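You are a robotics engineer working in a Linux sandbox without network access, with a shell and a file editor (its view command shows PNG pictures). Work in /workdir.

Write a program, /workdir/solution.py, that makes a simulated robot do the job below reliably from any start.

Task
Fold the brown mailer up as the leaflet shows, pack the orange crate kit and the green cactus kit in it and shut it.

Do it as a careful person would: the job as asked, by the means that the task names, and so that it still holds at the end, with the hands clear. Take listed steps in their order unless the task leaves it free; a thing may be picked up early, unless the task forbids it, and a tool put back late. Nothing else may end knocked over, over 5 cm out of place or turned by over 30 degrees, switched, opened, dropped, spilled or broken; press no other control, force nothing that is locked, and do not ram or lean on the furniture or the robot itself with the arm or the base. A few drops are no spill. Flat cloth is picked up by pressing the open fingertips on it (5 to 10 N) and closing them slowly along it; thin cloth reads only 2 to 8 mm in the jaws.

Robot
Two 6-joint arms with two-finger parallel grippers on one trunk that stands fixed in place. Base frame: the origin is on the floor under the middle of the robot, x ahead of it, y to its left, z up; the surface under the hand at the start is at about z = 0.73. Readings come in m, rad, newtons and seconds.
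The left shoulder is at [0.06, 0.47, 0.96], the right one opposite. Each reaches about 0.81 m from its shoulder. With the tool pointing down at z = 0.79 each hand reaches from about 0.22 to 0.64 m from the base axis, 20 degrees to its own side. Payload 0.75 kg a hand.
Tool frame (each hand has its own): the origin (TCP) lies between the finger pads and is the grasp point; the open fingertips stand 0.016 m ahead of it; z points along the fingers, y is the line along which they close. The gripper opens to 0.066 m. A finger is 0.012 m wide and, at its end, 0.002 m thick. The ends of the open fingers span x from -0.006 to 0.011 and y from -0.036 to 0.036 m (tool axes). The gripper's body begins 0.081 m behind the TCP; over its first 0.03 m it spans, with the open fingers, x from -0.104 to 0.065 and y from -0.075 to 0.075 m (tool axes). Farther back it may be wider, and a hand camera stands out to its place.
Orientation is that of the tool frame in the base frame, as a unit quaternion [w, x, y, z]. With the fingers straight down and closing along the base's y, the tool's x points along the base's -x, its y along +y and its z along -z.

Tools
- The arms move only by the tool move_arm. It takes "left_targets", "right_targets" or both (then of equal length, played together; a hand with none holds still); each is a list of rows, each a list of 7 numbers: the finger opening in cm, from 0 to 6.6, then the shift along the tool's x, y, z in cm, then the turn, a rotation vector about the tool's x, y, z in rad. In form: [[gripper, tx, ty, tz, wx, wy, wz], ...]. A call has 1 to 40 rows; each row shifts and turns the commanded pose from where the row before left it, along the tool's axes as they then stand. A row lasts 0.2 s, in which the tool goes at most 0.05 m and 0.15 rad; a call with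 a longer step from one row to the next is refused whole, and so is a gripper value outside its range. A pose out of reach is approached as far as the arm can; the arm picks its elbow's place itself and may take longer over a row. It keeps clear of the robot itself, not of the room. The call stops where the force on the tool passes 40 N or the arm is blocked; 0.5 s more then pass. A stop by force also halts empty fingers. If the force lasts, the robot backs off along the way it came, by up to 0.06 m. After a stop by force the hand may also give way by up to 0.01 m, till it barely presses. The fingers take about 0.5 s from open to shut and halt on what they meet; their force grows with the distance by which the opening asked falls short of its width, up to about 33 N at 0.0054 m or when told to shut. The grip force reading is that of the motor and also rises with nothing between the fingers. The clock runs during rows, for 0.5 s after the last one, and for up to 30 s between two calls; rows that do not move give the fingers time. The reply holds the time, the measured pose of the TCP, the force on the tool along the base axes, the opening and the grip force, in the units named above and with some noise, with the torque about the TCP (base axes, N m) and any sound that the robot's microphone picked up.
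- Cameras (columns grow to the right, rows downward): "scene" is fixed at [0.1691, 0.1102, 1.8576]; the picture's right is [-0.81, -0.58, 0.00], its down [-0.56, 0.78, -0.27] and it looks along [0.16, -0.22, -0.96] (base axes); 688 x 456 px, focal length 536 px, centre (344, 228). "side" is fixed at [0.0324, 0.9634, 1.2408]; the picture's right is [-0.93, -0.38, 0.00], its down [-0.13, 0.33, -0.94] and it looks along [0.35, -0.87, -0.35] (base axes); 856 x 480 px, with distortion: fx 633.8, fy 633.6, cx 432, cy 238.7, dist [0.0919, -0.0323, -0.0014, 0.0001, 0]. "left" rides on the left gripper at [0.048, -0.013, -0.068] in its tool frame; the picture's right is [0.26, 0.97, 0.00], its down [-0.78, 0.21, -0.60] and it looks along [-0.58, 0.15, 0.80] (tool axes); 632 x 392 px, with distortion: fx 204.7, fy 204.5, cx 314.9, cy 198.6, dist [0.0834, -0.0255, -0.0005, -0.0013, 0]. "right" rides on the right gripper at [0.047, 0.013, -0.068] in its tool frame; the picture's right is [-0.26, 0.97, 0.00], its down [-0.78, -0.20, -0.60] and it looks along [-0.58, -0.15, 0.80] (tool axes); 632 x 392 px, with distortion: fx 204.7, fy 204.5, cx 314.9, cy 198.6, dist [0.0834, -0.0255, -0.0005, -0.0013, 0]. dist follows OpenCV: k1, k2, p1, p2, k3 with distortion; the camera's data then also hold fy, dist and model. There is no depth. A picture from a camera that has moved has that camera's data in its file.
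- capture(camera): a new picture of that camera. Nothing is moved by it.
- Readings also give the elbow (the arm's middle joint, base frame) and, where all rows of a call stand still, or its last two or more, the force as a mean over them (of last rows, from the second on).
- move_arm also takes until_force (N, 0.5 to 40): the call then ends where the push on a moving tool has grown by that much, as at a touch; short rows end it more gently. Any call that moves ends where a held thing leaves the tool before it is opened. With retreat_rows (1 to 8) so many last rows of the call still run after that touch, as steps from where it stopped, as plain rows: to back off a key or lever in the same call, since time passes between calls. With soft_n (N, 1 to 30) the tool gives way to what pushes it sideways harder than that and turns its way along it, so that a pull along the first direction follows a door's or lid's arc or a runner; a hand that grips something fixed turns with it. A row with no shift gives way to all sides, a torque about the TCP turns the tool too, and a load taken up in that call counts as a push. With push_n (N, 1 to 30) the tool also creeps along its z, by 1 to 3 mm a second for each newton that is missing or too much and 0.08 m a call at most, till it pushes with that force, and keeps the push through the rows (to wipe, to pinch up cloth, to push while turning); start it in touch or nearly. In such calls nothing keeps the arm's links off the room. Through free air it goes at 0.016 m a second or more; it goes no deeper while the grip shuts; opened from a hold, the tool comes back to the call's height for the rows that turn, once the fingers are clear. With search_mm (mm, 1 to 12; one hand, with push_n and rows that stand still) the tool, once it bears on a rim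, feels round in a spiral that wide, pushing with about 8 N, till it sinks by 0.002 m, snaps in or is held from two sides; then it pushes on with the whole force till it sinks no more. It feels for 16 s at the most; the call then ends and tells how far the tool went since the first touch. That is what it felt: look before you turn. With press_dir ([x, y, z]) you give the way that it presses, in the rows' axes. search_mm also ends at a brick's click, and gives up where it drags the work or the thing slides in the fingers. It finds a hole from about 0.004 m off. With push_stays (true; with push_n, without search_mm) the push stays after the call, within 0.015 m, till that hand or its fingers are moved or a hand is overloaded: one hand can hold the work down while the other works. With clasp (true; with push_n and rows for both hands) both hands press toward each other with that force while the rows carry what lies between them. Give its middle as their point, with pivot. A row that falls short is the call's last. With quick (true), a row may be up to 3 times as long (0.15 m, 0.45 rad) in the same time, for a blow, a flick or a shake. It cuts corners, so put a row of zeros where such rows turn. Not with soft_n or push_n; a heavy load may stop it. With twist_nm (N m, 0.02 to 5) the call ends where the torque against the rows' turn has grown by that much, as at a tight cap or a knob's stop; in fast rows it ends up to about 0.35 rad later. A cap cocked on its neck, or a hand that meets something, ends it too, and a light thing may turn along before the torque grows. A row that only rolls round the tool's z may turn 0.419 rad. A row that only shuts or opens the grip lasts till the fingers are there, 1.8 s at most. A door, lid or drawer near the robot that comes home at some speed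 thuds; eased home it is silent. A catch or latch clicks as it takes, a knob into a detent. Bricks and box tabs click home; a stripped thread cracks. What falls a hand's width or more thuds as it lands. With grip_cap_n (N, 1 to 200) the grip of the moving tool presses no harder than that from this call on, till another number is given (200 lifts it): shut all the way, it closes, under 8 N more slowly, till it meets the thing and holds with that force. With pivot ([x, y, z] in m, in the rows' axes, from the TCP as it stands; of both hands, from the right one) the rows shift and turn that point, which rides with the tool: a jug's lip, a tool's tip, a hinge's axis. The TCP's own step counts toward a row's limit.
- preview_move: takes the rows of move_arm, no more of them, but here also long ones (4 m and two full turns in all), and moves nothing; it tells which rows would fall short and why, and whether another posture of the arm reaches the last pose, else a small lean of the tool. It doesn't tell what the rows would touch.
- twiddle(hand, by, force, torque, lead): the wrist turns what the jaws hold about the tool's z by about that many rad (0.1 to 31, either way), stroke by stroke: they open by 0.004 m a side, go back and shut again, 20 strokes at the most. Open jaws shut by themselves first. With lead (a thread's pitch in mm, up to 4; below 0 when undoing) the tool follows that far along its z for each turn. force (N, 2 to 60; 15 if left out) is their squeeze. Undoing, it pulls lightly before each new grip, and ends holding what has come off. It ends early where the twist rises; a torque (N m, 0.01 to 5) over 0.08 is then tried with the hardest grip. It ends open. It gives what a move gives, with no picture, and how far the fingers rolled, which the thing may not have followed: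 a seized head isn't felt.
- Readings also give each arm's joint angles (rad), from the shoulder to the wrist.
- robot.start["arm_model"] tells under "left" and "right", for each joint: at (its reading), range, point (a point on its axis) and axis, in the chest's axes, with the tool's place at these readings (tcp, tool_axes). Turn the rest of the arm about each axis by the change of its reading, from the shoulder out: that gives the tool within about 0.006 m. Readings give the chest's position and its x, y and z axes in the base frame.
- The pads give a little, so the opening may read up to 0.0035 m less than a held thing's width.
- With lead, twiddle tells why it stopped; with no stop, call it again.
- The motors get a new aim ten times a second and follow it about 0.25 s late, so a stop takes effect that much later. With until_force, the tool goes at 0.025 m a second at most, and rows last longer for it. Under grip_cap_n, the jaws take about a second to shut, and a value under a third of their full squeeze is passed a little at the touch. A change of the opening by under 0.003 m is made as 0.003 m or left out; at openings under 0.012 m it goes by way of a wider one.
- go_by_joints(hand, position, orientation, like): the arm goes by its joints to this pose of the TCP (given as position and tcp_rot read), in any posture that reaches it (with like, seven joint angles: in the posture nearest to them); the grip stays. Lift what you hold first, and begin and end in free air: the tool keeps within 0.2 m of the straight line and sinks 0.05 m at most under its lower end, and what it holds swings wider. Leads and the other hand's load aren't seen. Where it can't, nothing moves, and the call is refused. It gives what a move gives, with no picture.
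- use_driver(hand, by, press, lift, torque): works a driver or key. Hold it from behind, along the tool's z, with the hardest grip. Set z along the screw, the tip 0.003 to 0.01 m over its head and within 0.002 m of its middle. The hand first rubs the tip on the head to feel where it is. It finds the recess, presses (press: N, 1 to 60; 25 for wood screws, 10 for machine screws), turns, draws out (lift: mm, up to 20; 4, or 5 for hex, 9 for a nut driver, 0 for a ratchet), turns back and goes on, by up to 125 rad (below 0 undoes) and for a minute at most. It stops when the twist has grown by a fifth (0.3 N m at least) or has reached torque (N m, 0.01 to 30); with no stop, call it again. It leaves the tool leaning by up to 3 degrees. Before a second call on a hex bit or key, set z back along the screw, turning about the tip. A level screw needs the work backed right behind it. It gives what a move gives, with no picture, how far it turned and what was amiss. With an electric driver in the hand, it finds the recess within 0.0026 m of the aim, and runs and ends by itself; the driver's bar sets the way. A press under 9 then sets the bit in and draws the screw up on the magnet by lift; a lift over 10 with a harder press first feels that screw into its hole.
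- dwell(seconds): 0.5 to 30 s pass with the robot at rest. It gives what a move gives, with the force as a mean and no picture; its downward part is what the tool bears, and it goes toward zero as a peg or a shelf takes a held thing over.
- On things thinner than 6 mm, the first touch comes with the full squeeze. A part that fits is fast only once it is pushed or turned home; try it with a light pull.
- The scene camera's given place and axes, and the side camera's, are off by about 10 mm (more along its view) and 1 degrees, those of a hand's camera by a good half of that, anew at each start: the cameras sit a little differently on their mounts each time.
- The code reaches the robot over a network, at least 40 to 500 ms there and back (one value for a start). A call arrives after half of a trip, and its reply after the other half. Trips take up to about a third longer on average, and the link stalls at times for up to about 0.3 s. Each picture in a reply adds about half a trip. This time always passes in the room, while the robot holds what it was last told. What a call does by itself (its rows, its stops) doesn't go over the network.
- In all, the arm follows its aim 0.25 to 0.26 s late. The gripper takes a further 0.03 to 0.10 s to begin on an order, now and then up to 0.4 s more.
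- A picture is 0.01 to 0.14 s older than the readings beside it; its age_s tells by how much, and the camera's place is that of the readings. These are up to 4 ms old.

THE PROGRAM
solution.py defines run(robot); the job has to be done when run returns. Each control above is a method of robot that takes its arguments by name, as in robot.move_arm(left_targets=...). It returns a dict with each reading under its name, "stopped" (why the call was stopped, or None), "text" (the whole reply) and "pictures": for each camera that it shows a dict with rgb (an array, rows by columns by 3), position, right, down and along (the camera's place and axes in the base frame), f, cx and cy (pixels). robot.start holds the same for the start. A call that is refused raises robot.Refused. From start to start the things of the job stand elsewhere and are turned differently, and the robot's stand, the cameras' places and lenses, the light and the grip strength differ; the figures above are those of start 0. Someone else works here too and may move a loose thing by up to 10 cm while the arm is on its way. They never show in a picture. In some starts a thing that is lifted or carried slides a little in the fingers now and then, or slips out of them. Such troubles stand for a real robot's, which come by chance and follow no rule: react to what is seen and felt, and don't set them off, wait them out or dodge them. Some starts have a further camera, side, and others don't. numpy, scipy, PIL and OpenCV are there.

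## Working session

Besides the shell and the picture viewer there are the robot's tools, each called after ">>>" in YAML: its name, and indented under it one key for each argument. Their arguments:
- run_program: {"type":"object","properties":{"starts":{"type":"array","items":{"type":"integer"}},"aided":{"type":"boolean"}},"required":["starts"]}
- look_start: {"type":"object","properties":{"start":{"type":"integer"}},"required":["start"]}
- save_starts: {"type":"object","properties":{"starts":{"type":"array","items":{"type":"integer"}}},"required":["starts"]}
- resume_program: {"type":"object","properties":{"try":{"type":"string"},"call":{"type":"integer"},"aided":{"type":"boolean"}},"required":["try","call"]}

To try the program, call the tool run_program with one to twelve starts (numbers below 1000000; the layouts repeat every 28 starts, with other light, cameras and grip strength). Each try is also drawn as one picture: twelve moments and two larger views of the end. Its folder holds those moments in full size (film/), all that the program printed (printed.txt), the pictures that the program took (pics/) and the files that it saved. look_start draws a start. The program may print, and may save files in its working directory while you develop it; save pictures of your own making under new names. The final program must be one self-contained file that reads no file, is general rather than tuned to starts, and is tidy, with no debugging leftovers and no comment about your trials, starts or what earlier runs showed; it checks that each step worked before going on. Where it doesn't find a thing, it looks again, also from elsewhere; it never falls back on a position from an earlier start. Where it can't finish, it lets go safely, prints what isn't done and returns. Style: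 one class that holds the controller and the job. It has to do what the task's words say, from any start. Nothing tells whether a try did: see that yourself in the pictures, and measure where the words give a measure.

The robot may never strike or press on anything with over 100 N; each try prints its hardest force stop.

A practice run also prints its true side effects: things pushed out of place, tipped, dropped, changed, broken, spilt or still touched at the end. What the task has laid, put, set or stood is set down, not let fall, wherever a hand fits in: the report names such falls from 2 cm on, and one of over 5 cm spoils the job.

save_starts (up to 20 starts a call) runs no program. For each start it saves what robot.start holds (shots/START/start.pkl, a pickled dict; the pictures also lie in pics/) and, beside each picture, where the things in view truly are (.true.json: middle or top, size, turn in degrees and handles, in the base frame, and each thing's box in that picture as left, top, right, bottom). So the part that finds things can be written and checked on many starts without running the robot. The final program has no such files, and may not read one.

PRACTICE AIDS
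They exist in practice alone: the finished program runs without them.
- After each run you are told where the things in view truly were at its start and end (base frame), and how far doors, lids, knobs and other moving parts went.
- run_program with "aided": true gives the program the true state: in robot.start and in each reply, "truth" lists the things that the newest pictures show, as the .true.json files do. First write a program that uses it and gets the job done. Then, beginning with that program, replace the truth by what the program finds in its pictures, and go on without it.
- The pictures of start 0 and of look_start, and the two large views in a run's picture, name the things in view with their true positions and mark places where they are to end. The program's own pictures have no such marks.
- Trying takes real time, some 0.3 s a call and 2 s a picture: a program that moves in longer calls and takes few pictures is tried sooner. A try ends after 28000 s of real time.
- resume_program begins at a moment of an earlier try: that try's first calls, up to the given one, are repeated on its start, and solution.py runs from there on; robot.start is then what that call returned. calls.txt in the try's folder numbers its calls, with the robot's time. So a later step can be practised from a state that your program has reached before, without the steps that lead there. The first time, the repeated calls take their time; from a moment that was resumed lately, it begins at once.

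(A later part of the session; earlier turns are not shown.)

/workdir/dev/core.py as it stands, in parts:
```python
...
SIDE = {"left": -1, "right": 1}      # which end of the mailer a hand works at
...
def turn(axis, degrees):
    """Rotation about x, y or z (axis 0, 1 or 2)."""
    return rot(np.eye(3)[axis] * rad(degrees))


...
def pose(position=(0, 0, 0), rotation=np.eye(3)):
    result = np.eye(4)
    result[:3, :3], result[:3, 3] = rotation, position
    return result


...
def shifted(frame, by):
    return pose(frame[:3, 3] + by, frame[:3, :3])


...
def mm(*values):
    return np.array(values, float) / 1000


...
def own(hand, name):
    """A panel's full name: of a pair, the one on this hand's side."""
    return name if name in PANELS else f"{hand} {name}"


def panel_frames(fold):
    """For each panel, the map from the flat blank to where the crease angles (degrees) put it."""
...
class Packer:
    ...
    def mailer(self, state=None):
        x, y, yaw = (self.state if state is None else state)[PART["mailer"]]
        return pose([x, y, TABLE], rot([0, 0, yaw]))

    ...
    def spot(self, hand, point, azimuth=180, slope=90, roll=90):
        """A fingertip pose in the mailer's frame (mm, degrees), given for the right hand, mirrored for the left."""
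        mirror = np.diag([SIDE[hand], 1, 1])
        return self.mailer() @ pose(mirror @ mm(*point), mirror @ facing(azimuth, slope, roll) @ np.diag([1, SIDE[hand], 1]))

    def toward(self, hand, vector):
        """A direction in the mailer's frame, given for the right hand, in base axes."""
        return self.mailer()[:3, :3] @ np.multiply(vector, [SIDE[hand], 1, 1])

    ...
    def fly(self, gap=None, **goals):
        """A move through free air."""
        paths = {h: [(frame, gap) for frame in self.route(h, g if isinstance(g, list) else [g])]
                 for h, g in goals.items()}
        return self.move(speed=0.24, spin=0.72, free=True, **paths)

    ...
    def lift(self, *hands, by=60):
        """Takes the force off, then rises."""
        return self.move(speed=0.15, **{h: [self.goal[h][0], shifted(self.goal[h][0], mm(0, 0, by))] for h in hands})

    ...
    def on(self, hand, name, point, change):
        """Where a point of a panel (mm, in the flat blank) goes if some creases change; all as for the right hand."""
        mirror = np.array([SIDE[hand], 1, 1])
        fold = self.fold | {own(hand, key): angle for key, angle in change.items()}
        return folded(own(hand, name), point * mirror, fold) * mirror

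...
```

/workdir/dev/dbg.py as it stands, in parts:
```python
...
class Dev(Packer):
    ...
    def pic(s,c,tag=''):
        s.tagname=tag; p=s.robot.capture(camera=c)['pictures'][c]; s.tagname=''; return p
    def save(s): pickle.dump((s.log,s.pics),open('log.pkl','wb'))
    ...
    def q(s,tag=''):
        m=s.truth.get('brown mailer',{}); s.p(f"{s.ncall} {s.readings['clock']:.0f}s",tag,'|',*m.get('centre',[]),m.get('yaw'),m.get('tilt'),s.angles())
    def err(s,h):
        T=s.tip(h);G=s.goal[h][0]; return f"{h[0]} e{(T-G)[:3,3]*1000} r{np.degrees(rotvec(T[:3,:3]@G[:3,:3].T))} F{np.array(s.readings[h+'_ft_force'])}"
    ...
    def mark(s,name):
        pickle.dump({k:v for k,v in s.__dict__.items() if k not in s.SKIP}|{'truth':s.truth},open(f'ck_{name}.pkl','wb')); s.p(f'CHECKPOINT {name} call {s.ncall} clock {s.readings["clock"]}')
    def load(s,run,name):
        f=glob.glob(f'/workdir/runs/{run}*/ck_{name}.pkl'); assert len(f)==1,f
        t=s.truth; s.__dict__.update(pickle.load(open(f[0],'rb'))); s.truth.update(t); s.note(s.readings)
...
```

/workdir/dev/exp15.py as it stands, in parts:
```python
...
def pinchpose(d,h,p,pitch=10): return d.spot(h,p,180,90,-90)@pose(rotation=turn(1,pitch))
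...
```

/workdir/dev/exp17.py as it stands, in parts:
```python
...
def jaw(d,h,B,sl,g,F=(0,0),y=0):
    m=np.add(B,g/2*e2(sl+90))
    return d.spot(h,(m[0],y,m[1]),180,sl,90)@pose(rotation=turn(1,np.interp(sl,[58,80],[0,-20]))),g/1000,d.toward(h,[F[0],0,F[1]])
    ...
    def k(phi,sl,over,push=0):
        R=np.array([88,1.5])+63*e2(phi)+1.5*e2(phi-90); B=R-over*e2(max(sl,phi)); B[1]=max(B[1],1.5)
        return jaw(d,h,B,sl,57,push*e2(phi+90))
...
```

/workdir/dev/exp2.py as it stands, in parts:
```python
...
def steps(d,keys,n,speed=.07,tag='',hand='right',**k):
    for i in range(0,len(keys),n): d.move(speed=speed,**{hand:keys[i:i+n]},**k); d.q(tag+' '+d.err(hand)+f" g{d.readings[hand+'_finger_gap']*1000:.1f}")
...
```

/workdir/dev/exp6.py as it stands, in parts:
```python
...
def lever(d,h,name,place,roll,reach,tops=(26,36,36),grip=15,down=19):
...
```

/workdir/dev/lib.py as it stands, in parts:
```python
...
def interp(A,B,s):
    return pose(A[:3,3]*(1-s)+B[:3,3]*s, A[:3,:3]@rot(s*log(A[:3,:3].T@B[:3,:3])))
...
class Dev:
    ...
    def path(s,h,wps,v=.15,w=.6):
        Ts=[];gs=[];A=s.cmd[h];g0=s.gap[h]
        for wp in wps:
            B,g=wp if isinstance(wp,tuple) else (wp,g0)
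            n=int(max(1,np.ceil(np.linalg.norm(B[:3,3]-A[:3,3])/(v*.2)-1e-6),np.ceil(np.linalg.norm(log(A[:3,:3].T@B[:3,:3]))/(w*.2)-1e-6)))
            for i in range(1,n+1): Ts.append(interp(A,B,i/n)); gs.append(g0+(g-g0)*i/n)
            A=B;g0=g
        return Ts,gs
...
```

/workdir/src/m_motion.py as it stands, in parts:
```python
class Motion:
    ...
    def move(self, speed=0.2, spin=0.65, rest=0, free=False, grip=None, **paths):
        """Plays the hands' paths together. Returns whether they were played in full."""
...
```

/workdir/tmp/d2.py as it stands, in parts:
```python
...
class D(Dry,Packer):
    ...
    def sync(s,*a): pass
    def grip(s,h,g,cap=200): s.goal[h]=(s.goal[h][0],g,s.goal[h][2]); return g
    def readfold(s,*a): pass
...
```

```bash
cd /workdir; cat > dev/exp18.py <<'EOF'
from exp17 import *
def okey(d,h,phi,sl,over,push=0):
    R=np.array([88,1.5])+63*e2(phi)+1.5*e2(phi-90); B=R-over*e2(max(sl,phi)); B[1]=max(B[1],1.5)
    return jaw(d,h,B,sl,57,push*e2(phi+90))
def tilt(d,h):
    d.sync(); d.readfold(own(h,'top'),own(h,'outer')); p0=d.fold[own(h,'outer')]; d.fold[own(h,'top')]=0; k=lambda *a:okey(d,h,*a)
    T=k(p0,44,6)[0]
    d.fly(gap=.057,**{h:[shifted(T,d.toward(h,mm(70,0,40))),shifted(T,d.toward(h,mm(45,0,12)))]}); d.move(speed=.06,**{h:shifted(T,d.toward(h,mm(12,0,-3)))})
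    steps(d,[k(p0,44,6),k(p0+10,44,8,1),k(40,44,10,1.5),k(55,46,12,1.5),k(70,50,13,1.5),k(76,52,14,1.5)],6,hand=h,tag='up')
    steps(d,[k(55,46,12),k(40,44,10),k(22,44,10)],3,hand=h,tag='back')
def holdback(d,h,F=10,top=93):
    d.lift(h,by=100)
    d.fly(gap=.04,**{h:[d.spot(h,(70,-40,140),180,85,150),d.spot(h,(90,-40,140),180,90,0),pinchpose(d,h,(85,-20,115))]})
    d.sync(); ear='back ear'; d.readfold('back',own(h,ear)); b0=d.fold['back']
    def at(b,z=0,x=0): return pinchpose(d,h,d.on(h,ear,(85+38,56.5+30,1.5),{'back':b,ear:90})+[x,0,z]+[0,-.18*z,0],b-70)
    d.fly(gap=.056,**{h:[at(b0,45,3),at(b0,0,3)]}); d.move(**{h:(at(b0),.012)}); d.grip(h,0); d.q('pinched '+G(d,h)+d.err(h))
    d.move(speed=.05,spin=.4,rest=1,**{h:[(at(a),0,[0,0,-F*j/3]) for j,a in enumerate(np.linspace(b0,top,4))]}); d.q('pulled '+d.err(h)); d.mark('held')
def roll(d,h):
    d.sync(); k=lambda *a:okey(d,h,*a)
    steps(d,[k(40,44,10,1.5),k(55,46,12,1.5),k(70,50,13,1.5),k(82,54,14,2),k(91,57,16,2.5)],3,hand=h,tag='up'); d.mark(h+'up')
    J=lambda z,sl,g,Fz=0,Fx=-1:jaw(d,h,(89.5,z),sl,g,(Fx,Fz))
    steps(d,[J(42,64,55,-1.5),J(36,70,52,-2),J(28,76,44,-2),J(22,82,33,-2),J(18,87,23,-2,0),J(16,90,16,-2,0)],1,hand=h,tag='in',rest=1,speed=.04); d.mark(h+'in')
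    T=J(16,90,10)[0]; d.move(rest=8,grip=6,**{h:(T,0,[0,0,-3])}); d.q('shut '+G(d,h))
    d.move(rest=2,**{h:(T,0,[0,0,-12])}); d.q('down '+G(d,h)); d.mark(h+'shut'); d.pic(h)
    if 'click' in d.heard: d.move(**{h:T}); d.grip(h,.03); d.q('opened '+G(d,h)); d.pic(h); d.mark(h+'opened')
EOF
cat > solution.py <<'EOF'
import sys; sys.path.insert(0,'/workdir/dev')
from dbg import *
import exp18 as X
def run(robot):
    d=Dev(robot)
    try: d.load('049_start49','walls'); d.ncall=173; X.tilt(d,'right'); X.holdback(d,'left'); X.roll(d,'right')
    except RuntimeError: pass
    finally: d.save()
EOF
ls runs | tail -3
```

```text
047_start49
048_start49
049_start49
```

>>> resume_program:
  try: "049_start49"
  call: 173
  aided: true

```text
start 49: the program ran to its end; ended at 364 s after 21 calls; force stops 0; side effects: mailer left back ear is still touched; mailer right side is still touched; mailer right inner is still touched; mailer right dust is still touched; picture: runs/050_start49/film.png
truly, at the start (base frame, m): brown mailer middle [0.297, -0.045, 0.731], turned -93.0 degrees; orange crate kit middle [0.491, 0.193, 0.738], turned -96.0 degrees; brown mailer inside top [0.301, -0.046, 0.733], turned -93.0 degrees; green cactus kit middle [0.346, 0.296, 0.739], turned -103.0 degrees; pink-potted cactus middle [0.43, 0.365, 0.753], turned -81.0 degrees; blue-potted cactus middle [0.49, 0.365, 0.745], turned -63.0 degrees; yellow-potted cactus middle [0.49, 0.425, 0.747], turned -72.0 degrees; red-potted cactus middle [0.43, 0.425, 0.745], turned -90.0 degrees; white-potted cactus middle [0.55, 0.365, 0.749], turned -45.0 degrees; black-potted cactus middle [0.55, 0.425, 0.753], turned -54.0 degrees; bare slate base middle [0.487, 0.55,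 0.738], turned -90.0 degrees; brown mailer front wall middle [0.209, -0.04, 0.731], turned to 0.0 degrees (shut 90.0, open 0.0); brown mailer right outer wall middle [0.29, -0.165, 0.731], turned to -0.0 degrees (shut 90.0, open 0.0); brown mailer back wall middle [0.385, -0.051, 0.731], turned to -0.0 degrees (shut 90.0, open 0.0); brown mailer right front ear middle [0.204, -0.15, 0.731], turned to -0.0 degrees (shut 90.0, open 0.0); brown mailer right wall top middle [0.288, -0.2, 0.731], turned to 0.0 degrees (shut 90.0, open 0.0)
truly, at the end (base frame, m): brown mailer middle [0.41, -0.023, 0.731], turned -103.0 degrees; orange crate kit middle [0.529, 0.209, 0.738], turned -68.0 degrees; brown mailer inside top [0.414, -0.024, 0.733], turned -103.0 degrees; green cactus kit middle [0.346, 0.296, 0.739], turned -103.0 degrees; brown mailer right wall top middle [0.391, -0.108, 0.798], turned to 18.0 degrees (shut 90.0, open 0.0); brown mailer right inner wall middle [0.397, -0.082, 0.784], turned to 104.6 degrees (shut 90.0, open 0.0); brown mailer left back ear middle [0.458, 0.051, 0.761], turned to 94.8 degrees (shut 90.0, open 0.0); brown mailer right outer wall middle [0.391, -0.109, 0.763], turned to 90.4 degrees (shut 90.0, open 0.0); brown mailer left front ear middle [0.398, 0.075, 0.762], turned to 70.5 degrees (shut 90.0, open 0.0); brown mailer right back ear middle [0.421, -0.113, 0.761], turned to 90.0 degrees (shut 90.0, open 0.0); brown mailer right front ear middle [0.361, -0.089, 0.762], turned to 114.6 degrees (shut 90.0, open 0.0); brown mailer left outer wall middle [0.436, 0.094, 0.732], turned to 0.8 degrees (shut 90.0, open 0.0); brown mailer right lid wing middle [0.431, -0.109, 0.852], turned to 86.6 degrees (shut 90.0, open 0.0);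 brown mailer left wall top middle [0.444, 0.128, 0.732], turned to -0.0 degrees (shut 90.0, open 0.0); brown mailer left lid wing middle [0.492, 0.061, 0.849], turned to 0.2 degrees (shut 90.0, open 0.0); brown mailer back wall middle [0.464, -0.036, 0.763], turned to 91.5 degrees (shut 90.0, open 0.0)
truly, parts that move: brown mailer front wall turns from 90 (shut) to 0 (open) degrees: 0 at the start, 0 to 92.4 on the way, 81.9 at the end; brown mailer right outer wall turns from 90 (shut) to 0 (open) degrees: -0 at the start, -0 to 90.8 on the way, 90.4 at the end; brown mailer back wall turns from 90 (shut) to 0 (open) degrees: -0 at the start, -0 to 92.4 on the way, 91.5 at the end; brown mailer right front ear turns from 90 (shut) to 0 (open) degrees: -0 at the start, -0 to 122.6 on the way, 114.6 at the end; brown mailer right wall top turns from 90 (shut) to 0 (open) degrees: 0 at the start, -0.5 to 112.1 on the way, 18 at the end; brown mailer right inner wall turns from 90 (shut) to 0 (open) degrees: 5.4 at the start, 5 to 116.4 on the way, 104.6 at the end; brown mailer left front ear turns from 90 (shut) to 0 (open) degrees: 70.5 at the start, 70.3 to 90.2 on the way, 70.5 at the end; brown mailer left back ear turns from 90 (shut) to 0 (open) degrees: 73 at the start, 73 to 95.8 on the way, 94.8 at the end
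```

```bash
cd /workdir; dev/L 50 | sed -E 's/ (tf|low|llw|lid|lbe|lfe|rlw)=[-0-9]+//g' | cut -c1-190
```

```text
176 330s up r e[0.1 -1. -0.5] F[-5. -6.7 2.2] g57.0 | 0.405 -0.044 -100.0 0 bw=73 fw=82 rbe=84 rfe=86 riw=6 row=74 rwt=78
177 332s back r e[1.4 4.3 5.8] F[1.1 0.9 8.3] g57.3 | 0.405 -0.044 -100.0 0 bw=73 fw=82 rbe=83 rfe=81 riw=8 row=31 rwt=109
182 347s pinched g1.8 f32.4 l e[0.5 -1. -0.4] F[-9.7 11.5 2.6] | 0.405 -0.044 -100.0 0 bw=73 rbe=84 rfe=81 riw=8 row=30 rwt=110
183 349s pulled l e[1.7 -7. 2.1] F[7.5 -8.9 5.8] | 0.405 -0.043 -99.0 0 bw=92 rbe=88 rfe=80 riw=9 row=28 rwt=111
CHECKPOINT held call 183 clock 349.0
184 351s up r e[5. -9.5 -3.] F[-2.8 -10.4 -5.4] g57.4 | 0.411 -0.035 0.739 -99.0 5 bw=92 rbe=88 rfe=85 riw=9 row=36 rwt=108
185 352s up r e[8.7 -12. -2.3] F[-7.2 -15.4 2.2] g58.2 | 0.419 -0.02 0.737 -101.0 3 bw=92 rbe=88 rfe=97 riw=9 row=43 rwt=107
CHECKPOINT rightup call 185 clock 352.0
186 353s in r e[-1.2 7.4 3.1] F[-4.7 -4.3 6.9] g54.9 | 0.411 -0.021 -103.0 0 bw=92 rbe=89 rfe=95 riw=14 row=71 rwt=89
187 355s in r e[0.4 11.6 11.7] F[-7.4 -6.2 12.3] g52.4 | 0.411 -0.021 -103.0 0 bw=92 rbe=89 rfe=107 riw=21 row=76 rwt=84
188 356s in r e[2.8 19.8 20.4] F[-5.4 -2.2 17.3] g47.6 | 0.411 -0.021 -103.0 0 bw=92 rbe=89 rfe=122 riw=48 row=84 rwt=61
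189 358s in r e[3.7 25.3 28.9] F[-6.7 -5.9 24.2] g39.8 | 0.411 -0.021 -103.0 0 bw=92 rbe=90 rfe=123 riw=98 row=89 rwt=17
190 359s in r e[4.6 30.4 35.2] F[-9.2 -4.6 25.5] g37.4 | 0.411 -0.021 -103.0 0 bw=91 rbe=98 rfe=121 riw=113 row=91 rwt=2
191 360s in r e[5.2 33.7 38.] F[-9.4 -4.1 28.6] g36.7 | 0.411 -0.022 -103.0 0 bw=91 rbe=103 rfe=119 riw=116 row=91
CHECKPOINT rightin call 191 clock 360.0
192 362s shut g38.5 f7.1 | 0.411 -0.022 -103.0 0 bw=91 rbe=90 rfe=115 riw=105 row=89 rwt=15
193 364s down g38.1 f5.9 | 0.41 -0.023 -103.0 0 bw=92 rbe=90 rfe=115 riw=105 row=90 rwt=17
CHECKPOINT rightshut call 193 clock 364.0
```

```bash
cd /workdir; cat >> dev/exp18.py <<'EOF'
def jaw(d,h,B,sl,g,F=(0,0)):
    m=np.add(B,g/2*e2(sl+90)); y=np.interp(sl,[58,85],[-16,-9])
    return d.spot(h,(m[0],y,m[1]),180,sl,90)@pose(rotation=turn(1,np.interp(sl,[50,80],[-5,-21]))),g/1000,d.toward(h,[F[0],0,F[1]])
def roll(d,h):
    d.sync(); k=lambda *a:okey(d,h,*a)
    steps(d,[k(30,44,10),k(40,44,10,1.5),k(55,46,12,1.5),k(70,50,13,1.5),k(82,54,14,2),k(91,57,16,2.5)],3,hand=h,tag='up'); d.mark(h+'up')
    J=lambda z,sl,g,Fz=0,Fx=-1:jaw(d,h,(89.5,z),sl,g,(Fx,Fz))
    steps(d,[J(43,64,50,-1.5),J(38,70,44,-2),J(33,76,36,-2),J(30,82,27,-2),J(28,87,20,-2,0),J(28,90,15,-2,0)],1,hand=h,tag='in',rest=1,speed=.04); d.mark(h+'in')
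    T=J(28,90,10)[0]; d.move(rest=8,grip=6,**{h:(T,0,[0,0,-3])}); d.q('shut '+G(d,h))
    d.move(rest=2,**{h:(T,0,[0,0,-12])}); d.q('down '+G(d,h)); d.mark(h+'shut'); d.pic(h)
    if 'click' in d.heard: d.move(**{h:T}); d.grip(h,.03); d.q('opened '+G(d,h)); d.pic(h); d.mark(h+'opened')
EOF
cat > solution.py <<'EOF'
import sys; sys.path.insert(0,'/workdir/dev')
from dbg import *
import exp18 as X
def run(robot):
    d=Dev(robot)
    try: d.load('050_start49','held'); d.ncall=183; X.roll(d,'right')
    except RuntimeError: pass
    finally: d.save()
EOF
```

```text
(no output)
```

>>> resume_program:
  try: "050_start49"
  call: 183
  aided: true

```text
start 49: the program ran to its end; ended at 364 s after 11 calls; force stops 0; side effects: mailer left back ear is still touched; mailer right side is still touched; mailer right inner is still touched; picture: runs/051_start49/film.png
truly, at the start (base frame, m): brown mailer middle [0.297, -0.045, 0.731], turned -93.0 degrees; orange crate kit middle [0.491, 0.193, 0.738], turned -96.0 degrees; brown mailer inside top [0.301, -0.046, 0.733], turned -93.0 degrees; green cactus kit middle [0.346, 0.296, 0.739], turned -103.0 degrees; pink-potted cactus middle [0.43, 0.365, 0.753], turned -81.0 degrees; blue-potted cactus middle [0.49, 0.365, 0.745], turned -63.0 degrees; yellow-potted cactus middle [0.49, 0.425, 0.747], turned -72.0 degrees; red-potted cactus middle [0.43, 0.425, 0.745], turned -90.0 degrees; white-potted cactus middle [0.55, 0.365, 0.749], turned -45.0 degrees; black-potted cactus middle [0.55, 0.425, 0.753], turned -54.0 degrees; bare slate base middle [0.487, 0.55, 0.738], turned -90.0 degrees; brown mailer front wall middle [0.209, -0.04, 0.731], turned to 0.0 degrees (shut 90.0, open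 0.0); brown mailer right outer wall middle [0.29, -0.165, 0.731], turned to -0.0 degrees (shut 90.0, open 0.0); brown mailer back wall middle [0.385, -0.051, 0.731], turned to -0.0 degrees (shut 90.0, open 0.0); brown mailer right front ear middle [0.204, -0.15, 0.731], turned to -0.0 degrees (shut 90.0, open 0.0); brown mailer right wall top middle [0.288, -0.2, 0.731], turned to 0.0 degrees (shut 90.0, open 0.0)
truly, at the end (base frame, m): brown mailer middle [0.407, -0.022, 0.731], turned -105.0 degrees; orange crate kit middle [0.53, 0.212, 0.738], turned -63.0 degrees; brown mailer inside top [0.411, -0.023, 0.733], turned -105.0 degrees; green cactus kit middle [0.346, 0.296, 0.739], turned -103.0 degrees; brown mailer right wall top middle [0.385, -0.107, 0.798], turned to 29.0 degrees (shut 90.0, open 0.0); brown mailer left back ear middle [0.458, 0.05, 0.761], turned to 96.6 degrees (shut 90.0, open 0.0); brown mailer right inner wall middle [0.392, -0.079, 0.787], turned to 88.7 degrees (shut 90.0, open 0.0); brown mailer right outer wall middle [0.385, -0.108, 0.763], turned to 88.2 degrees (shut 90.0, open 0.0); brown mailer left front ear middle [0.399, 0.077, 0.762], turned to 70.5 degrees (shut 90.0, open 0.0); brown mailer right front ear middle [0.355, -0.083, 0.762], turned to 119.9 degrees (shut 90.0, open 0.0); brown mailer right back ear middle [0.416, -0.112, 0.761], turned to 89.4 degrees (shut 90.0, open 0.0); brown mailer left outer wall middle [0.438, 0.095, 0.732], turned to 0.6 degrees (shut 90.0, open 0.0); brown mailer right lid wing middle [0.426, -0.106, 0.852], turned to 90.7 degrees (shut 90.0, open 0.0); brown mailer left wall top middle [0.446, 0.128, 0.732], turned to 0.0 degrees (shut 90.0, open 0.0); brown mailer back wall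 middle [0.461, -0.036, 0.763], turned to 91.2 degrees (shut 90.0, open 0.0); brown mailer left lid wing middle [0.493, 0.06, 0.849], turned to 0.2 degrees (shut 90.0, open 0.0)
truly, parts that move: brown mailer front wall turns from 90 (shut) to 0 (open) degrees: 0 at the start, 0 to 84.6 on the way, 81.9 at the end; brown mailer right outer wall turns from 90 (shut) to 0 (open) degrees: -0 at the start, -0 to 90.4 on the way, 88.2 at the end; brown mailer back wall turns from 90 (shut) to 0 (open) degrees: -0 at the start, -0 to 92.4 on the way, 91.2 at the end; brown mailer right front ear turns from 90 (shut) to 0 (open) degrees: -0 at the start, -0 to 129.8 on the way, 119.9 at the end; brown mailer right wall top turns from 90 (shut) to 0 (open) degrees: 0 at the start, 0 to 112.1 on the way, 29 at the end; brown mailer right inner wall turns from 90 (shut) to 0 (open) degrees: 5 at the start, 5 to 101.1 on the way, 88.7 at the end; brown mailer left front ear turns from 90 (shut) to 0 (open) degrees: 70.6 at the start, 70.5 to 70.6 on the way, 70.5 at the end; brown mailer left back ear turns from 90 (shut) to 0 (open) degrees: 73 at the start, 73 to 98.3 on the way, 96.6 at the end
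```

```bash
cd /workdir; dev/L 51 | sed -E 's/ (tf|low|llw|lbe|lfe)=[-0-9]+//g' | cut -c1-190
```

```text
184 351s up r e[1.1 -6.6 -3.9] F[-1.6 -7.6 -7.1] g57.4 | 0.403 -0.04 0.736 -101.0 3 bw=92 rbe=88 rfe=80 riw=9 rlw=72 row=34 rwt=107
185 352s up r e[5.4 -7.8 -2.4] F[-6.2 -12.4 2.5] g57.7 | 0.415 -0.017 0.735 -104.0 3 bw=92 rbe=88 rfe=90 riw=8 rlw=161 row=46 rwt=104
CHECKPOINT rightup call 185 clock 352.0
186 353s in r e[-1.4 6.5 5.8] F[-5.2 -5.3 8.9] g50.0 | 0.408 -0.018 -106.0 0 bw=92 rbe=89 rfe=90 riw=10 rlw=168 row=68 rwt=92
187 355s in r e[-0.3 15.4 12.8] F[-4. -2.8 12.4] g46.5 | 0.408 -0.018 -106.0 0 bw=92 rbe=89 rfe=108 riw=15 rlw=91 row=76 rwt=88
188 356s in r e[0.2 22.6 20.] F[-5.9 -2.3 17.2] g41.2 | 0.408 -0.018 -106.0 0 bw=92 rbe=89 rfe=123 riw=38 rlw=91 row=83 rwt=70
189 357s in r e[0.3 28.7 25.6] F[-5.4 -1.7 19.3] g36.0 | 0.408 -0.019 -105.0 0 bw=92 rbe=89 rfe=130 riw=68 rlw=94 row=88 rwt=44
190 358s in r e[0. 32. 30.] F[-5.7 -1.2 21.8] g35.4 | 0.408 -0.019 -105.0 0 bw=92 rbe=89 rfe=129 riw=73 rlw=96 row=88 rwt=40
191 360s in r e[0.9 34.7 30.9] F[-5.8 0.1 21.4] g32.1 | 0.408 -0.019 -105.0 0 bw=91 rbe=91 rfe=126 riw=101 rlw=104 row=90 rwt=14
CHECKPOINT rightin call 191 clock 359.9
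192 362s shut g33.7 f7.2 | 0.407 -0.021 -105.0 0 bw=91 rbe=89 rfe=122 riw=89 rlw=91 row=88 rwt=28
193 364s down g33.6 f7.0 | 0.407 -0.021 -105.0 0 bw=91 rbe=89 rfe=120 riw=89 rlw=91 row=88 rwt=29
CHECKPOINT rightshut call 193 clock 363.9
```

View /workdir/runs/051_start49/film.png

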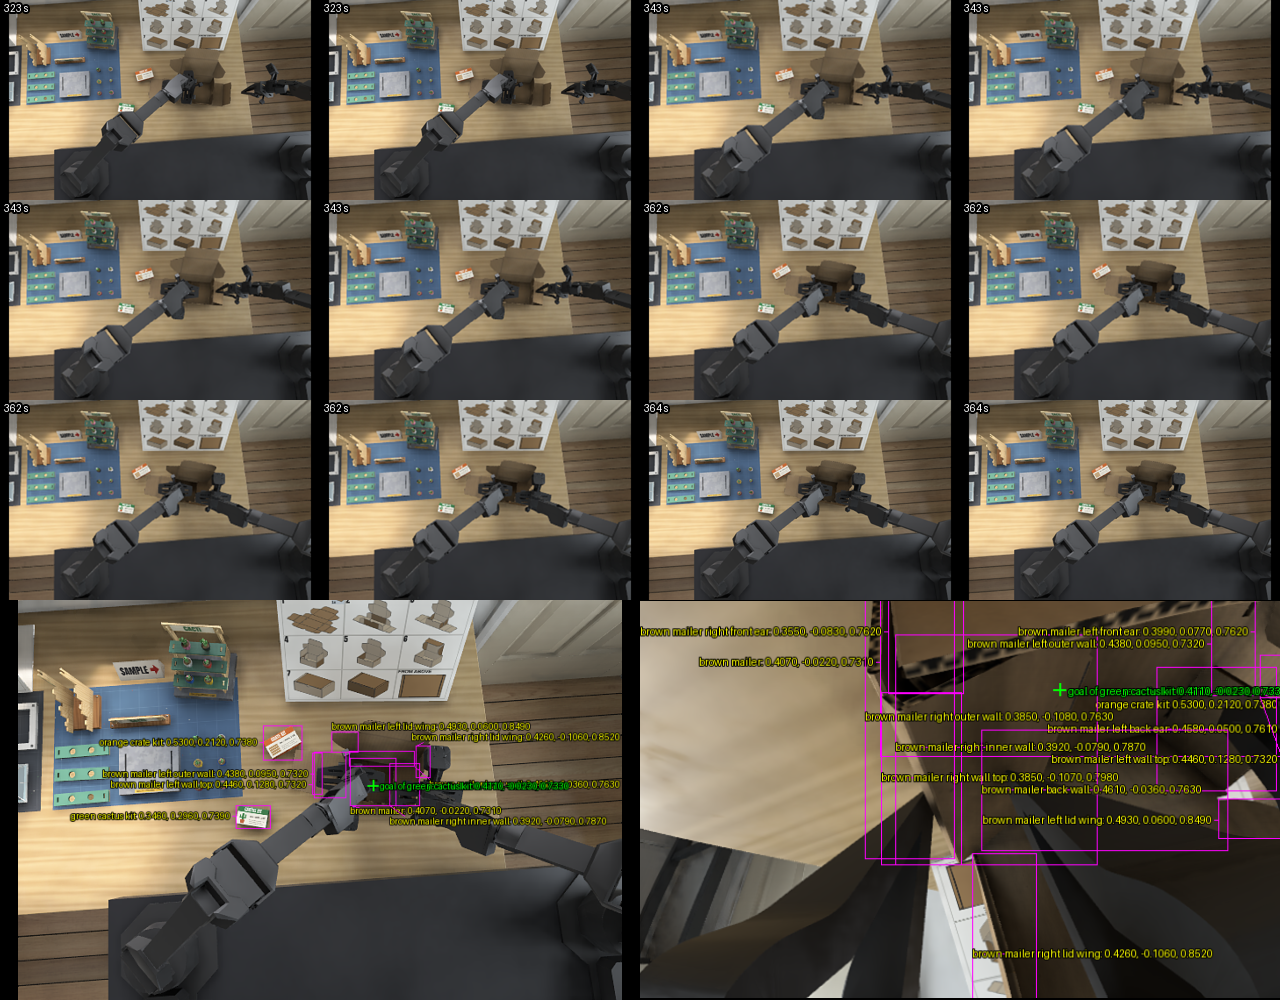

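```bash
cd /workdir
cat >> dev/exp18.py <<'EOF'
def nip(d,h,name,point,heading,change={},up=1,back=0):
    """tool in the plane of a panel, pointing along heading (flat blank), pads on its faces"""
    z=np.r_[e2(heading),0]; y=np.array([0,0,up]); M=np.diag([SIDE[h],1,1])
    F=panel_frames(d.fold|{own(h,k):a for k,a in change.items()})[own(h,name)]
    return d.mailer()@F@pose(M@(mm(*point,1.5)-z*back/1000),M@np.c_[np.cross(y,z),y,z]@np.diag([1,SIDE[h],1]))
def unwing(d,h):
    T=d.goal[h][0]; d.fly(**{h:[shifted(T,d.toward(h,mm(70,0,10))),d.spot(h,(220,0,130),180,45,45)]})
    d.sync(); d.readfold('back','lid',own(h,'wing')); w=d.fold[own(h,'wing')]
    at=lambda a,back=0:nip(d,h,'wing',(110,180),212,{'wing':a},back=back)
    d.fly(gap=.04,**{h:[at(w,45),at(w)]}); d.grip(h,0); d.q('pinched '+G(d,h)+d.err(h))
    steps(d,[at(a) for a in np.linspace(w,-38,8)],4,hand=h); steps(d,[at(a) for a in(-20,-5)],4,hand=h); d.grip(h,.04); d.q('let go')
    d.fly(**{h:[at(-5,50),d.spot(h,(220,0,130),180,45,45)]}); d.readfold(own(h,'wing'),'lid'); d.sync()
    T=okey(d,h,22,44,10)[0]; d.fly(gap=.057,**{h:[shifted(T,d.toward(h,mm(70,0,30))),shifted(T,d.toward(h,mm(25,0,0)))]}); d.mark('unwinged')
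EOF
cat > solution.py <<'EOF'
import sys; sys.path.insert(0,'/workdir/dev')
from dbg import *
import exp18 as X
def run(robot):
    d=Dev(robot)
    try: d.load('050_start49','held'); d.ncall=183; X.unwing(d,'right'); X.roll(d,'right')
    except RuntimeError: pass
    finally: d.save()
EOF
```

```text
(no output)
```

>>> resume_program:
  try: "050_start49"
  call: 183
  aided: true

```text
start 49: the program ran to its end; ended at 388 s after 20 calls; force stops 1, the hardest at 40 N; side effects: mailer left back ear is still touched; mailer right inner is still touched; picture: runs/052_start49/film.png
truly, at the start (base frame, m): brown mailer middle [0.297, -0.045, 0.731], turned -93.0 degrees; orange crate kit middle [0.491, 0.193, 0.738], turned -96.0 degrees; brown mailer inside top [0.301, -0.046, 0.733], turned -93.0 degrees; green cactus kit middle [0.346, 0.296, 0.739], turned -103.0 degrees; pink-potted cactus middle [0.43, 0.365, 0.753], turned -81.0 degrees; blue-potted cactus middle [0.49, 0.365, 0.745], turned -63.0 degrees; yellow-potted cactus middle [0.49, 0.425, 0.747], turned -72.0 degrees; red-potted cactus middle [0.43, 0.425, 0.745], turned -90.0 degrees; white-potted cactus middle [0.55, 0.365, 0.749], turned -45.0 degrees; black-potted cactus middle [0.55, 0.425, 0.753], turned -54.0 degrees; bare slate base middle [0.487, 0.55, 0.738], turned -90.0 degrees; brown mailer front wall middle [0.209, -0.04, 0.731], turned to 0.0 degrees (shut 90.0, open 0.0); brown mailer right outer wall middle [0.29, -0.165, 0.731], turned to -0.0 degrees (shut 90.0, open 0.0); brown mailer back wall middle [0.385, -0.051, 0.731], turned to -0.0 degrees (shut 90.0, open 0.0); brown mailer right front ear middle [0.204, -0.15, 0.731], turned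 to -0.0 degrees (shut 90.0, open 0.0); brown mailer right wall top middle [0.288, -0.2, 0.731], turned to 0.0 degrees (shut 90.0, open 0.0)
truly, at the end (base frame, m): brown mailer middle [0.422, -0.002, 0.732], turned -105.0 degrees; orange crate kit middle [0.542, 0.221, 0.738], turned -57.0 degrees; brown mailer inside top [0.426, -0.003, 0.733], turned -105.0 degrees; green cactus kit middle [0.346, 0.296, 0.739], turned -103.0 degrees; brown mailer left back ear middle [0.473, 0.067, 0.761], turned to 99.1 degrees (shut 90.0, open 0.0); brown mailer right wall top middle [0.389, -0.12, 0.784], turned to 104.5 degrees (shut 90.0, open 0.0); brown mailer right inner wall middle [0.398, -0.089, 0.793], turned to 6.1 degrees (shut 90.0, open 0.0); brown mailer right outer wall middle [0.393, -0.106, 0.757], turned to 53.8 degrees (shut 90.0, open 0.0); brown mailer left front ear middle [0.411, 0.097, 0.765], turned to 70.5 degrees (shut 90.0, open 0.0); brown mailer left outer wall middle [0.454, 0.113, 0.732], turned to 0.2 degrees (shut 90.0, open 0.0); brown mailer right front ear middle [0.366, -0.072, 0.765], turned to 97.5 degrees (shut 90.0, open 0.0); brown mailer right back ear middle [0.428, -0.093, 0.761], turned to 88.1 degrees (shut 90.0, open 0.0); brown mailer right lid wing middle [0.439, -0.087, 0.852], turned to 90.8 degrees (shut 90.0, open 0.0); brown mailer left wall top middle [0.463, 0.147, 0.732], turned to -0.0 degrees (shut 90.0, open 0.0); brown mailer back wall middle [0.475, -0.017, 0.763], turned to 91.7 degrees (shut 90.0, open 0.0); brown mailer left lid wing middle [0.508, 0.077, 0.85], turned to 0.2 degrees (shut 90.0, open 0.0)
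truly, parts that move: brown mailer front wall turns from 90 (shut) to 0 (open) degrees: 0 at the start, 0 to 82.1 on the way, 82.1 at the end; brown mailer right outer wall turns from 90 (shut) to 0 (open) degrees: -0 at the start, -0 to 56.9 on the way, 53.8 at the end; brown mailer back wall turns from 90 (shut) to 0 (open) degrees: -0 at the start, -0 to 92.4 on the way, 91.7 at the end; brown mailer right front ear turns from 90 (shut) to 0 (open) degrees: -0 at the start, -0 to 102.7 on the way, 97.5 at the end; brown mailer right wall top turns from 90 (shut) to 0 (open) degrees: 0 at the start, 0 to 111 on the way, 104.5 at the end; brown mailer right inner wall turns from 90 (shut) to 0 (open) degrees: 8.8 at the start, 2.8 to 8.8 on the way, 6.1 at the end; brown mailer left back ear turns from 90 (shut) to 0 (open) degrees: 88.8 at the start, 88.2 to 100.1 on the way, 99.1 at the end; brown mailer left front ear turns from 90 (shut) to 0 (open) degrees: 70.6 at the start, 70.5 to 70.6 on the way, 70.5 at the end
```

```bash
cd /workdir; dev/L 52 | sed -E 's/ (tf|low|llw|lbe|lfe)=[-0-9]+//g' | cut -c1-190
```

```text
186 357s pinched g1.8 f33.3 r e[-0.3 0.9 0.9] F[-4.1 -2.5 3.2] | 0.405 -0.043 -99.0 0 bw=92 fw=82 lid=-8 rbe=88 riw=5 rlw=50
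 TEXT right hand out of reach, approached as far as the arm can: row 3 (row 3: joint 6 at its end (1 is at the shoulder); short by 0.008 m and 0.122 rad)
187 359s r e[0. 0. 0.] F[4.7 6.5 -6.7] g1.8 | 0.405 -0.043 -99.0 0 bw=92 fw=82 lid=-8 rbe=88 riw=5 rlw=45
 TEXT right hand out of reach, approached as far as the arm can: row 1 (row 1: joint 6 at its end (1 is at the shoulder); short by 0.01 m and 0.105 rad)
188 360s r e[0. 0. 0.] F[3.2 6. -5.5] g1.8 | 0.405 -0.043 -99.0 0 bw=92 fw=82 lid=-8 rbe=88 riw=5 rlw=44
 TEXT right hand out of reach, approached as far as the arm can: row 1 (row 1: joint 6 at its end (1 is at the shoulder); short by 0.011 m and 0.122 rad)
189 360s r e[0. 0. 0.] F[2.1 4.4 -5.5] g1.8 | 0.404 -0.043 -99.0 0 bw=92 fw=82 lid=-8 rbe=88 riw=5 rlw=44
190 362s let go | 0.405 -0.043 -99.0 0 bw=92 fw=82 lid=-8 rbe=88 riw=5 rlw=44
CHECKPOINT unwinged call 192 clock 371.6
193 374s up r e[5.3 -5.6 3.1] F[-1. -5.8 -6.1] g57.4 | 0.407 -0.037 -99.0 0 bw=92 rbe=88 rfe=80 riw=5 rlw=99 row=48 rwt=87
194 375s up r e[2.8 -2.4 4.1] F[-8. -12.9 7.7] g57.0 | 0.416 -0.009 -106.0 0 bw=92 rbe=88 rfe=80 riw=6 rlw=143 row=51 rwt=90
CHECKPOINT rightup call 194 clock 375.2
195 376s in r e[1.6 -2.8 8.2] F[-10.8 -15.4 17.] g50.4 | 0.416 -0.009 -106.0 0 bw=92 rbe=88 rfe=80 riw=4 rlw=157 row=48 rwt=101
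196 378s in r e[1.7 -0.2 14.7] F[-16. -19.2 25.3] g45.5 | 0.416 -0.008 -106.0 0 bw=92 rbe=88 rfe=88 riw=4 rlw=166 row=50 rwt=106
 STOPPED stopped in row 3 (right hand): the force on the tool passed its limit at 40 N (the readings are from after the
197 379s in r e[0. 0. 0.] F[0.4 2.5 3.8] g36.7 | 0.417 -0.007 -106.0 0 bw=92 rbe=88 rfe=98 riw=4 rlw=170 row=54 rwt=106
198 381s in r e[8. 17.6 31.] F[-13.2 -17. 33.1] g26.3 | 0.421 -0.002 -105.0 0 bw=92 rbe=92 rfe=103 riw=3 rlw=166 row=57 rwt=106
199 382s in r e[9. 16.8 35.1] F[-6.4 -6.5 5.5] g19.7 | 0.422 -0.002 -105.0 0 bw=92 rbe=88 rfe=100 riw=7 rlw=114 row=55 rwt=103
200 384s in r e[10.5 16.3 35.6] F[-4.6 -5.8 3.5] g14.8 | 0.422 -0.002 -105.0 0 bw=92 rbe=88 rfe=99 riw=7 rlw=106 row=55 rwt=103
CHECKPOINT rightin call 200 clock 383.5
201 386s shut g0.0 f6.7 | 0.422 -0.002 -105.0 0 bw=92 rbe=88 rfe=99 riw=7 rlw=99 row=54 rwt=103
202 388s down g0.0 f6.5 | 0.422 -0.002 -105.0 0 bw=92 rbe=88 rfe=98 riw=6 rlw=92 row=54 rwt=104
CHECKPOINT rightshut call 202 clock 387.5
```

```bash
cd /workdir; ls runs | tail -3; cat tmp/d2.py; cat dev/geo.py | cut -c1-220
```

```text
050_start49
051_start49
052_start49
import sys,os; sys.path.insert(0,'/workdir/dev')
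from geo import *
import importlib
X=importlib.import_module(os.environ.get('X','exp4'))
class D(Dry,Packer):
    def q(s,*a): pass
    def pic(s,*a): pass
    def err(s,h): return ''
    def dwell(s,t): pass
    def p(s,*a): pass
    def mark(s,*a): pass
    def sync(s,*a): pass
    def grip(s,h,g,cap=200): s.goal[h]=(s.goal[h][0],g,s.goal[h][2]); return g
    def readfold(s,*a): pass
X.relook=lambda *a:None
d=D(R0(21)); d.verbose=bool(os.environ.get('V')); d.begin(.38,-.045,-90)
UP={'back':75,'lid':-12,'front':75,'right wing':65}|{f'{h} {e} ear':87 for h in HANDS for e in('front','back')}
d.fly(gap=OPEN,**{h:d.spot(h,(150,0,170),180,85,90) for h in HANDS})
for f in sys.argv[1:]:
    print('==',f); exec(f if '(' in f or '=' in f else f'X.{f}(d)'); print(d.rows*.2,'s')
if os.environ.get('SHOW'): d.show(*map(int,os.environ['SHOW'].split(',')))
"""dry run: kinematics and clearances of the job's paths, no simulator"""
import pickle,os
from core import *
import core
from scipy.spatial import cKDTree
np.set_printoptions(precision=1,suppress=True,linewidth=190)
def boxpts(x,y,z,step=8):
    g=[np.linspace(a,b,max(2,int((b-a)/step)+1)) for a,b in(x,y,z)]
    P=np.stack(np.meshgrid(*g),-1).reshape(-1,3)
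    return P[np.any([np.isin(P[:,i],(g[i][0],g[i][-1])) for i in range(3)],0)]
def parts(hand,gap):
    out={}
    for s,n in((1,'f+'),(-1,'f-')):
        P=[]
        for d in np.r_[0:30:2,30:98:5]:
            w=4.8+min(d,75)*.31; t=2+min(d,75)*.39
            for u in np.linspace(-1,1,5):
                P+= [(u*w,s*gap*500,-d),(u*max(4.8,w*.45),s*(gap*500+t),-d)]
        out[n]=np.array(P)
    out['rail']=boxpts((-23,17),(-75,75),(-131,-97))
    out['d405']=np.vstack([boxpts((-110,-62),(-22,22),(-166,-100)),boxpts((-62,-20),(-15,15),(-150,-125))])
    out['cam']=boxpts((34,60),np.array((-12,12))+13*SIDE[hand],(-104,-80))
    out['body']=boxpts((-25,25),(-30,30),(-230,-131),12)
    return {k:v/1000 for k,v in out.items()}
def panel_pts(name,step=.003):
    o=np.array(PANELS[name][3],np.float32)/1000; lo,hi=o.min(0),o.max(0)
    G=np.stack(np.meshgrid(*[np.linspace(a,b,int((b-a)/step)+2) for a,b in zip(lo,hi)]),-1).reshape(-1,2)
    G=G[[cv2.pointPolygonTest(o*1000,tuple(map(float,g*1000)),True)>-.1 for g in G]]
    return np.c_[G,np.full(len(G),.0015)]
PP={n:panel_pts(n) for n in PANELS}; TREES={n:cKDTree(p) for n,p in PP.items()}
def clear(hand,T,gap,M,fold,lim=8,skip=()):
    res={}; F=panel_frames(fold)
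    for k,P in parts(hand,gap).items():
        W=apply(T,P)
        if k[0]!='f':
            z=(W[:,2].min()-TABLE)*1000
            if z<lim: res[k,'table']=z
        d=np.hypot(np.maximum(W[:,0]-.18,0),np.maximum(W[:,2]-.835,0)).min()*1000
        if d<lim+5: res[k,'plate']=d
        for n in PANELS:
            if n in skip or (k[0]=='f' and np.allclose(F[n],np.eye(4))): continue
            d=TREES[n].query(apply(inv(M@F[n]),W),distance_upper_bound=.03)[0].min()*1000-1.5
            if d<(lim if k[0]!='f' else lim/2): res[k,n]=d
    return res
def hands_apart(A,B):
    a,b=[np.vstack([apply(T,p) for p in parts(h,g).values()]) for h,(T,g) in zip(HANDS,(A,B))]
    return cKDTree(a).query(b)[0].min()*1000
def draw(items,M,fold,views=((-90,35),(0,10),(-90,90)),size=520,scale=1000,centre=(0,.02,.08)):
    ims=[]; F=panel_frames(fold)
    for az,el in views:
        e=np.array([np.cos(rad(az))*np.cos(rad(el)),np.sin(rad(az))*np.cos(rad(el)),np.sin(rad(el))]); r=np.array([-np.sin(rad(az)),np.cos(rad(az)),0]); u=np.cross(e,r)
        px=lambda P:np.round(np.c_[(P-centre)@r,-(P-centre)@u]*scale+size/2).astype(np.int32)
        im=np.full((size,size,3),255,np.uint8)
        for n in PANELS: cv2.polylines(im,[px(apply(F[n],corners(n,.0015)))],True,(30,90,160),1,cv2.LINE_AA)
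        for h,T,g in items:
            for k,P in parts(h,g).items(): cv2.polylines(im,[cv2.convexHull(px(apply(inv(M)@T,P)))],True,(200,0,0) if h=='left' else (0,130,0),1,cv2.LINE_AA)
        ims.append(im)
    return np.hstack(ims)
class R0:
    class Refused(Exception): pass
    def __init__(s,n): s.start=pickle.load(open(f'/workdir/shots/{n%28}/start.pkl','rb'))
class Dry:
    """mixin: replaces motion and sight"""
    verbose=True
    def begin(s,x,y,yaw): s.state[-3:]=x,y,rad(yaw); s.rows=0; s.n=0; s.cmd={}; s.snaps=[]
    def p(s,*a): print(*a)
    def move(s,speed=.2,spin=.65,rest=0,free=False,**paths):
        import traceback
        extra={k:paths.pop(k) for k in list(paths) if k not in HANDS}
        rows={h:s.sampled(h,p if isinstance(p,list) else [p],speed,spin) for h,p in paths.items()}
        N=max(map(len,rows.values())); s.rows+=N+rest+3; s.n+=1; worst={}; msg=[]; hh=ca=1e3; lo={h:np.full(6,9.) for h in rows}; hi={h:-lo[h] for h in rows}; jump=0
        for i in range(N):
            for h,r in rows.items():
                s.goal[h]=T,g,f=r[min(i,len(r)-1)]; q=inverse(inv(s.shoulder[h])@T,s.joints[h]); jump=max(jump,np.abs(q-s.joints[h]).max()); s.joints[h]=s.planned[h]=q
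                lo[h]=np.minimum(lo[h],q); hi[h]=np.maximum(hi[h],q)
                s.cmd[h]=s.shoulder[h]@forward(q+GIVE*(forward(q)[1].T@f))[0],g
                for k,d in clear(h,T,g,s.mailer(),s.fold).items(): worst[(h[0],)+k]=min(d,worst.get((h[0],)+k,99))
            hh=min(hh,hands_apart(*[s.goal[h][:2] for h in HANDS]))
            if hh<70 and len(s.cmd)==2: ca=min(ca,hands_apart(*[s.cmd[h] for h in HANDS]))
        for h in rows:
            if lo[h][2]<.55: msg.append(f'{h} REACH q3={lo[h][2]:.2f}')
            if lo[h][4]<.26 and hi[h][4]>-.26: msg.append(f'{h} SING q5={lo[h][4]:.2f}..{hi[h][4]:.2f}')
            if hi[h][1]>1.14: msg.append(f'{h} Q2LIM {hi[h][1]:.2f}')
            if hi[h][4]>2.1 or lo[h][4]<-1.75: msg.append(f'{h} Q5LIM')
            for j in(3,5):
                if max(hi[h][j],-lo[h][j])>2.9: msg.append(f'{h} Q{j+1}LIM {lo[h][j]:.2f}..{hi[h][j]:.2f}')
        if jump>.45: msg.append(f'JUMP {jump:.2f}')
        if hh<20 or ca<12: msg.append(f'HANDS {hh:.0f} cmd {ca:.0f}')
        st=[f'{f.name}:{f.lineno}' for f in traceback.extract_stack()[:-1] if f.name not in('<module>','run')][-2:]
        c=' '.join(f"{a}.{b}/{''.join(w[0] for w in n.split()) if ' ' in n else n}={d:.0f}" for (a,b,n),d in worst.items())
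        if s.verbose or msg or c: print(s.n,'>'.join(st),''.join(h[0] for h in rows),N,*msg,c)
        s.snaps.append(([(h,*s.goal[h][:2]) for h in HANDS],s.mailer(),dict(s.fold)))
        return True
    def tip(s,hand,joints=None,state=None): return s.shoulder[hand]@forward(s.joints[hand] if joints is None else joints)[0]
    def show(s,*ns,**k): cv2.imwrite('/workdir/tmp/a.png',np.vstack([draw(*s.snaps[n-1],**k) for n in ns]))
def cloud(hand,T,gap,every=3): return np.vstack([apply(T,p[::every]) for p in parts(hand,gap).values()])
def card(M,fold,raised=True):
    F=panel_frames(fold); P=[apply(M@F[n],PP[n][::2]) for n in PANELS if not np.allclose(F[n],np.eye(4))]
    return np.vstack(P) if P else np.zeros((0,3))
def kin_margin(d,h,T):
    q=inverse(inv(d.shoulder[h])@T,np.array([0,0,1.5,0,1.,0]))
    return min((q[2]-.55)*100,(1.15-q[1])*200,(abs(q[4])-.26)*100,(2.1-q[4])*100,(2.9-abs(q[5]))*100,(2.9-abs(q[3]))*100)
def search_holder(d,h,others,folds,ranges,n=1500,gap=0,top=5,z=3):
    """others: (pose,gap) of the other hand; folds: fold dicts; ranges: x,y,az,slope,roll"""
    o='left' if h=='right' else 'right'; M=d.mailer()
    TH=cKDTree(np.vstack([cloud(o,k[0],k[1]) for k in others])); C=np.vstack([card(M,f) for f in folds]+[np.full((1,3),9.)]); TC=cKDTree(C)
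    PS=parts(h,gap); P=np.vstack([p[::3] for p in PS.values()]); B=np.vstack([p[::3] for k,p in PS.items() if k[0]!='f'])
    def score(v):
        T=d.spot(h,(v[0],v[1],z),*v[2:]); k=kin_margin(d,h,T)
        if k<0: return (k,k,0,0,0)
        W=apply(T,P); b=apply(T,B)
        s=(k+15,TH.query(W,distance_upper_bound=.06)[0].min()*1000-8,TC.query(W,distance_upper_bound=.06)[0].min()*1000,min((b[:,2].min()-TABLE)*1000,np.hypot(np.maximum(W[:,0]-.18,0),np.maximum(W[:,2]-.835,0)).min()*100
        return (min(s),*s)
    R=np.array(ranges,float); rng=np.random.default_rng(0); V=rng.uniform(R[:,0],R[:,1],(n//2,5)); S=[score(v) for v in V]
    for it in range(10):
        best=np.argsort([-s[0] for s in S])[:12]; N=np.clip(V[rng.choice(best,n//20)]+rng.normal(0,1,(n//20,5))*(R[:,1]-R[:,0])*.06,R[:,0],R[:,1])
        V=np.vstack([V,N]); S+=[score(v) for v in N]
    shown=[]
    for i in np.argsort([-s[0] for s in S]):
        if all(np.abs((V[i]-u)/(R[:,1]-R[:,0]+1e-6)).max()>.25 for u in shown):
            shown.append(V[i]); print(np.round(V[i]),'min,kin+15,hand-8,card,table',np.round(S[i]))
            if len(shown)>=top: break
def best_orientation(d,h,point,fold,ranges,other=None,touch=(),n=500,gap=0,near=None):
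    """orientation with most clearance; fingers may touch the panels in `touch`"""
    M=d.mailer(); F=panel_frames(fold); PS=parts(h,gap)
    def tree(names): return cKDTree(np.vstack([apply(M@F[k],PP[k]) for k in names if not np.allclose(F[k],np.eye(4))]+[np.full((1,3),9.)]))
    TA=tree(PANELS); TF=tree([k for k in PANELS if k not in touch]); TH=cKDTree(cloud(*other)) if other else None
    B=np.vstack([p[::2] for k,p in PS.items() if k[0]!='f']); Fi=np.vstack([p[::2] for k,p in PS.items() if k[0]=='f'])
    def score(v):
        T=d.spot(h,point,*v); k=kin_margin(d,h,T); b=apply(T,B); f=apply(T,Fi)
        s=(k+12,TA.query(b,distance_upper_bound=.05)[0].min()*1000,TF.query(f,distance_upper_bound=.05)[0].min()*1000+12,(b[:,2].min()-TABLE)*1000,TH.query(b,distance_upper_bound=.06)[0].min()*1000-8 if TH else 99)
        return (min(min(s),25)-(0 if near is None else .08*norm(v-near)),*s)
    R=np.array(ranges,float); rng=np.random.default_rng(0); V=rng.uniform(R[:,0],R[:,1],(n//2,3)); S=[score(v) for v in V]
    for it in range(8):
        best=np.argsort([-s[0] for s in S])[:6]; N=np.clip(V[rng.choice(best,n//16)]+rng.normal(0,1,(n//16,3))*(R[:,1]-R[:,0])*.04,R[:,0],R[:,1])
        V=np.vstack([V,N]); S+=[score(v) for v in N]
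    i=np.argmax([s[0] for s in S]); print(np.round(point),np.round(V[i]),'kin+12,body,finger+12,table,hand-8',np.round(S[i][1:])); return V[i]
```

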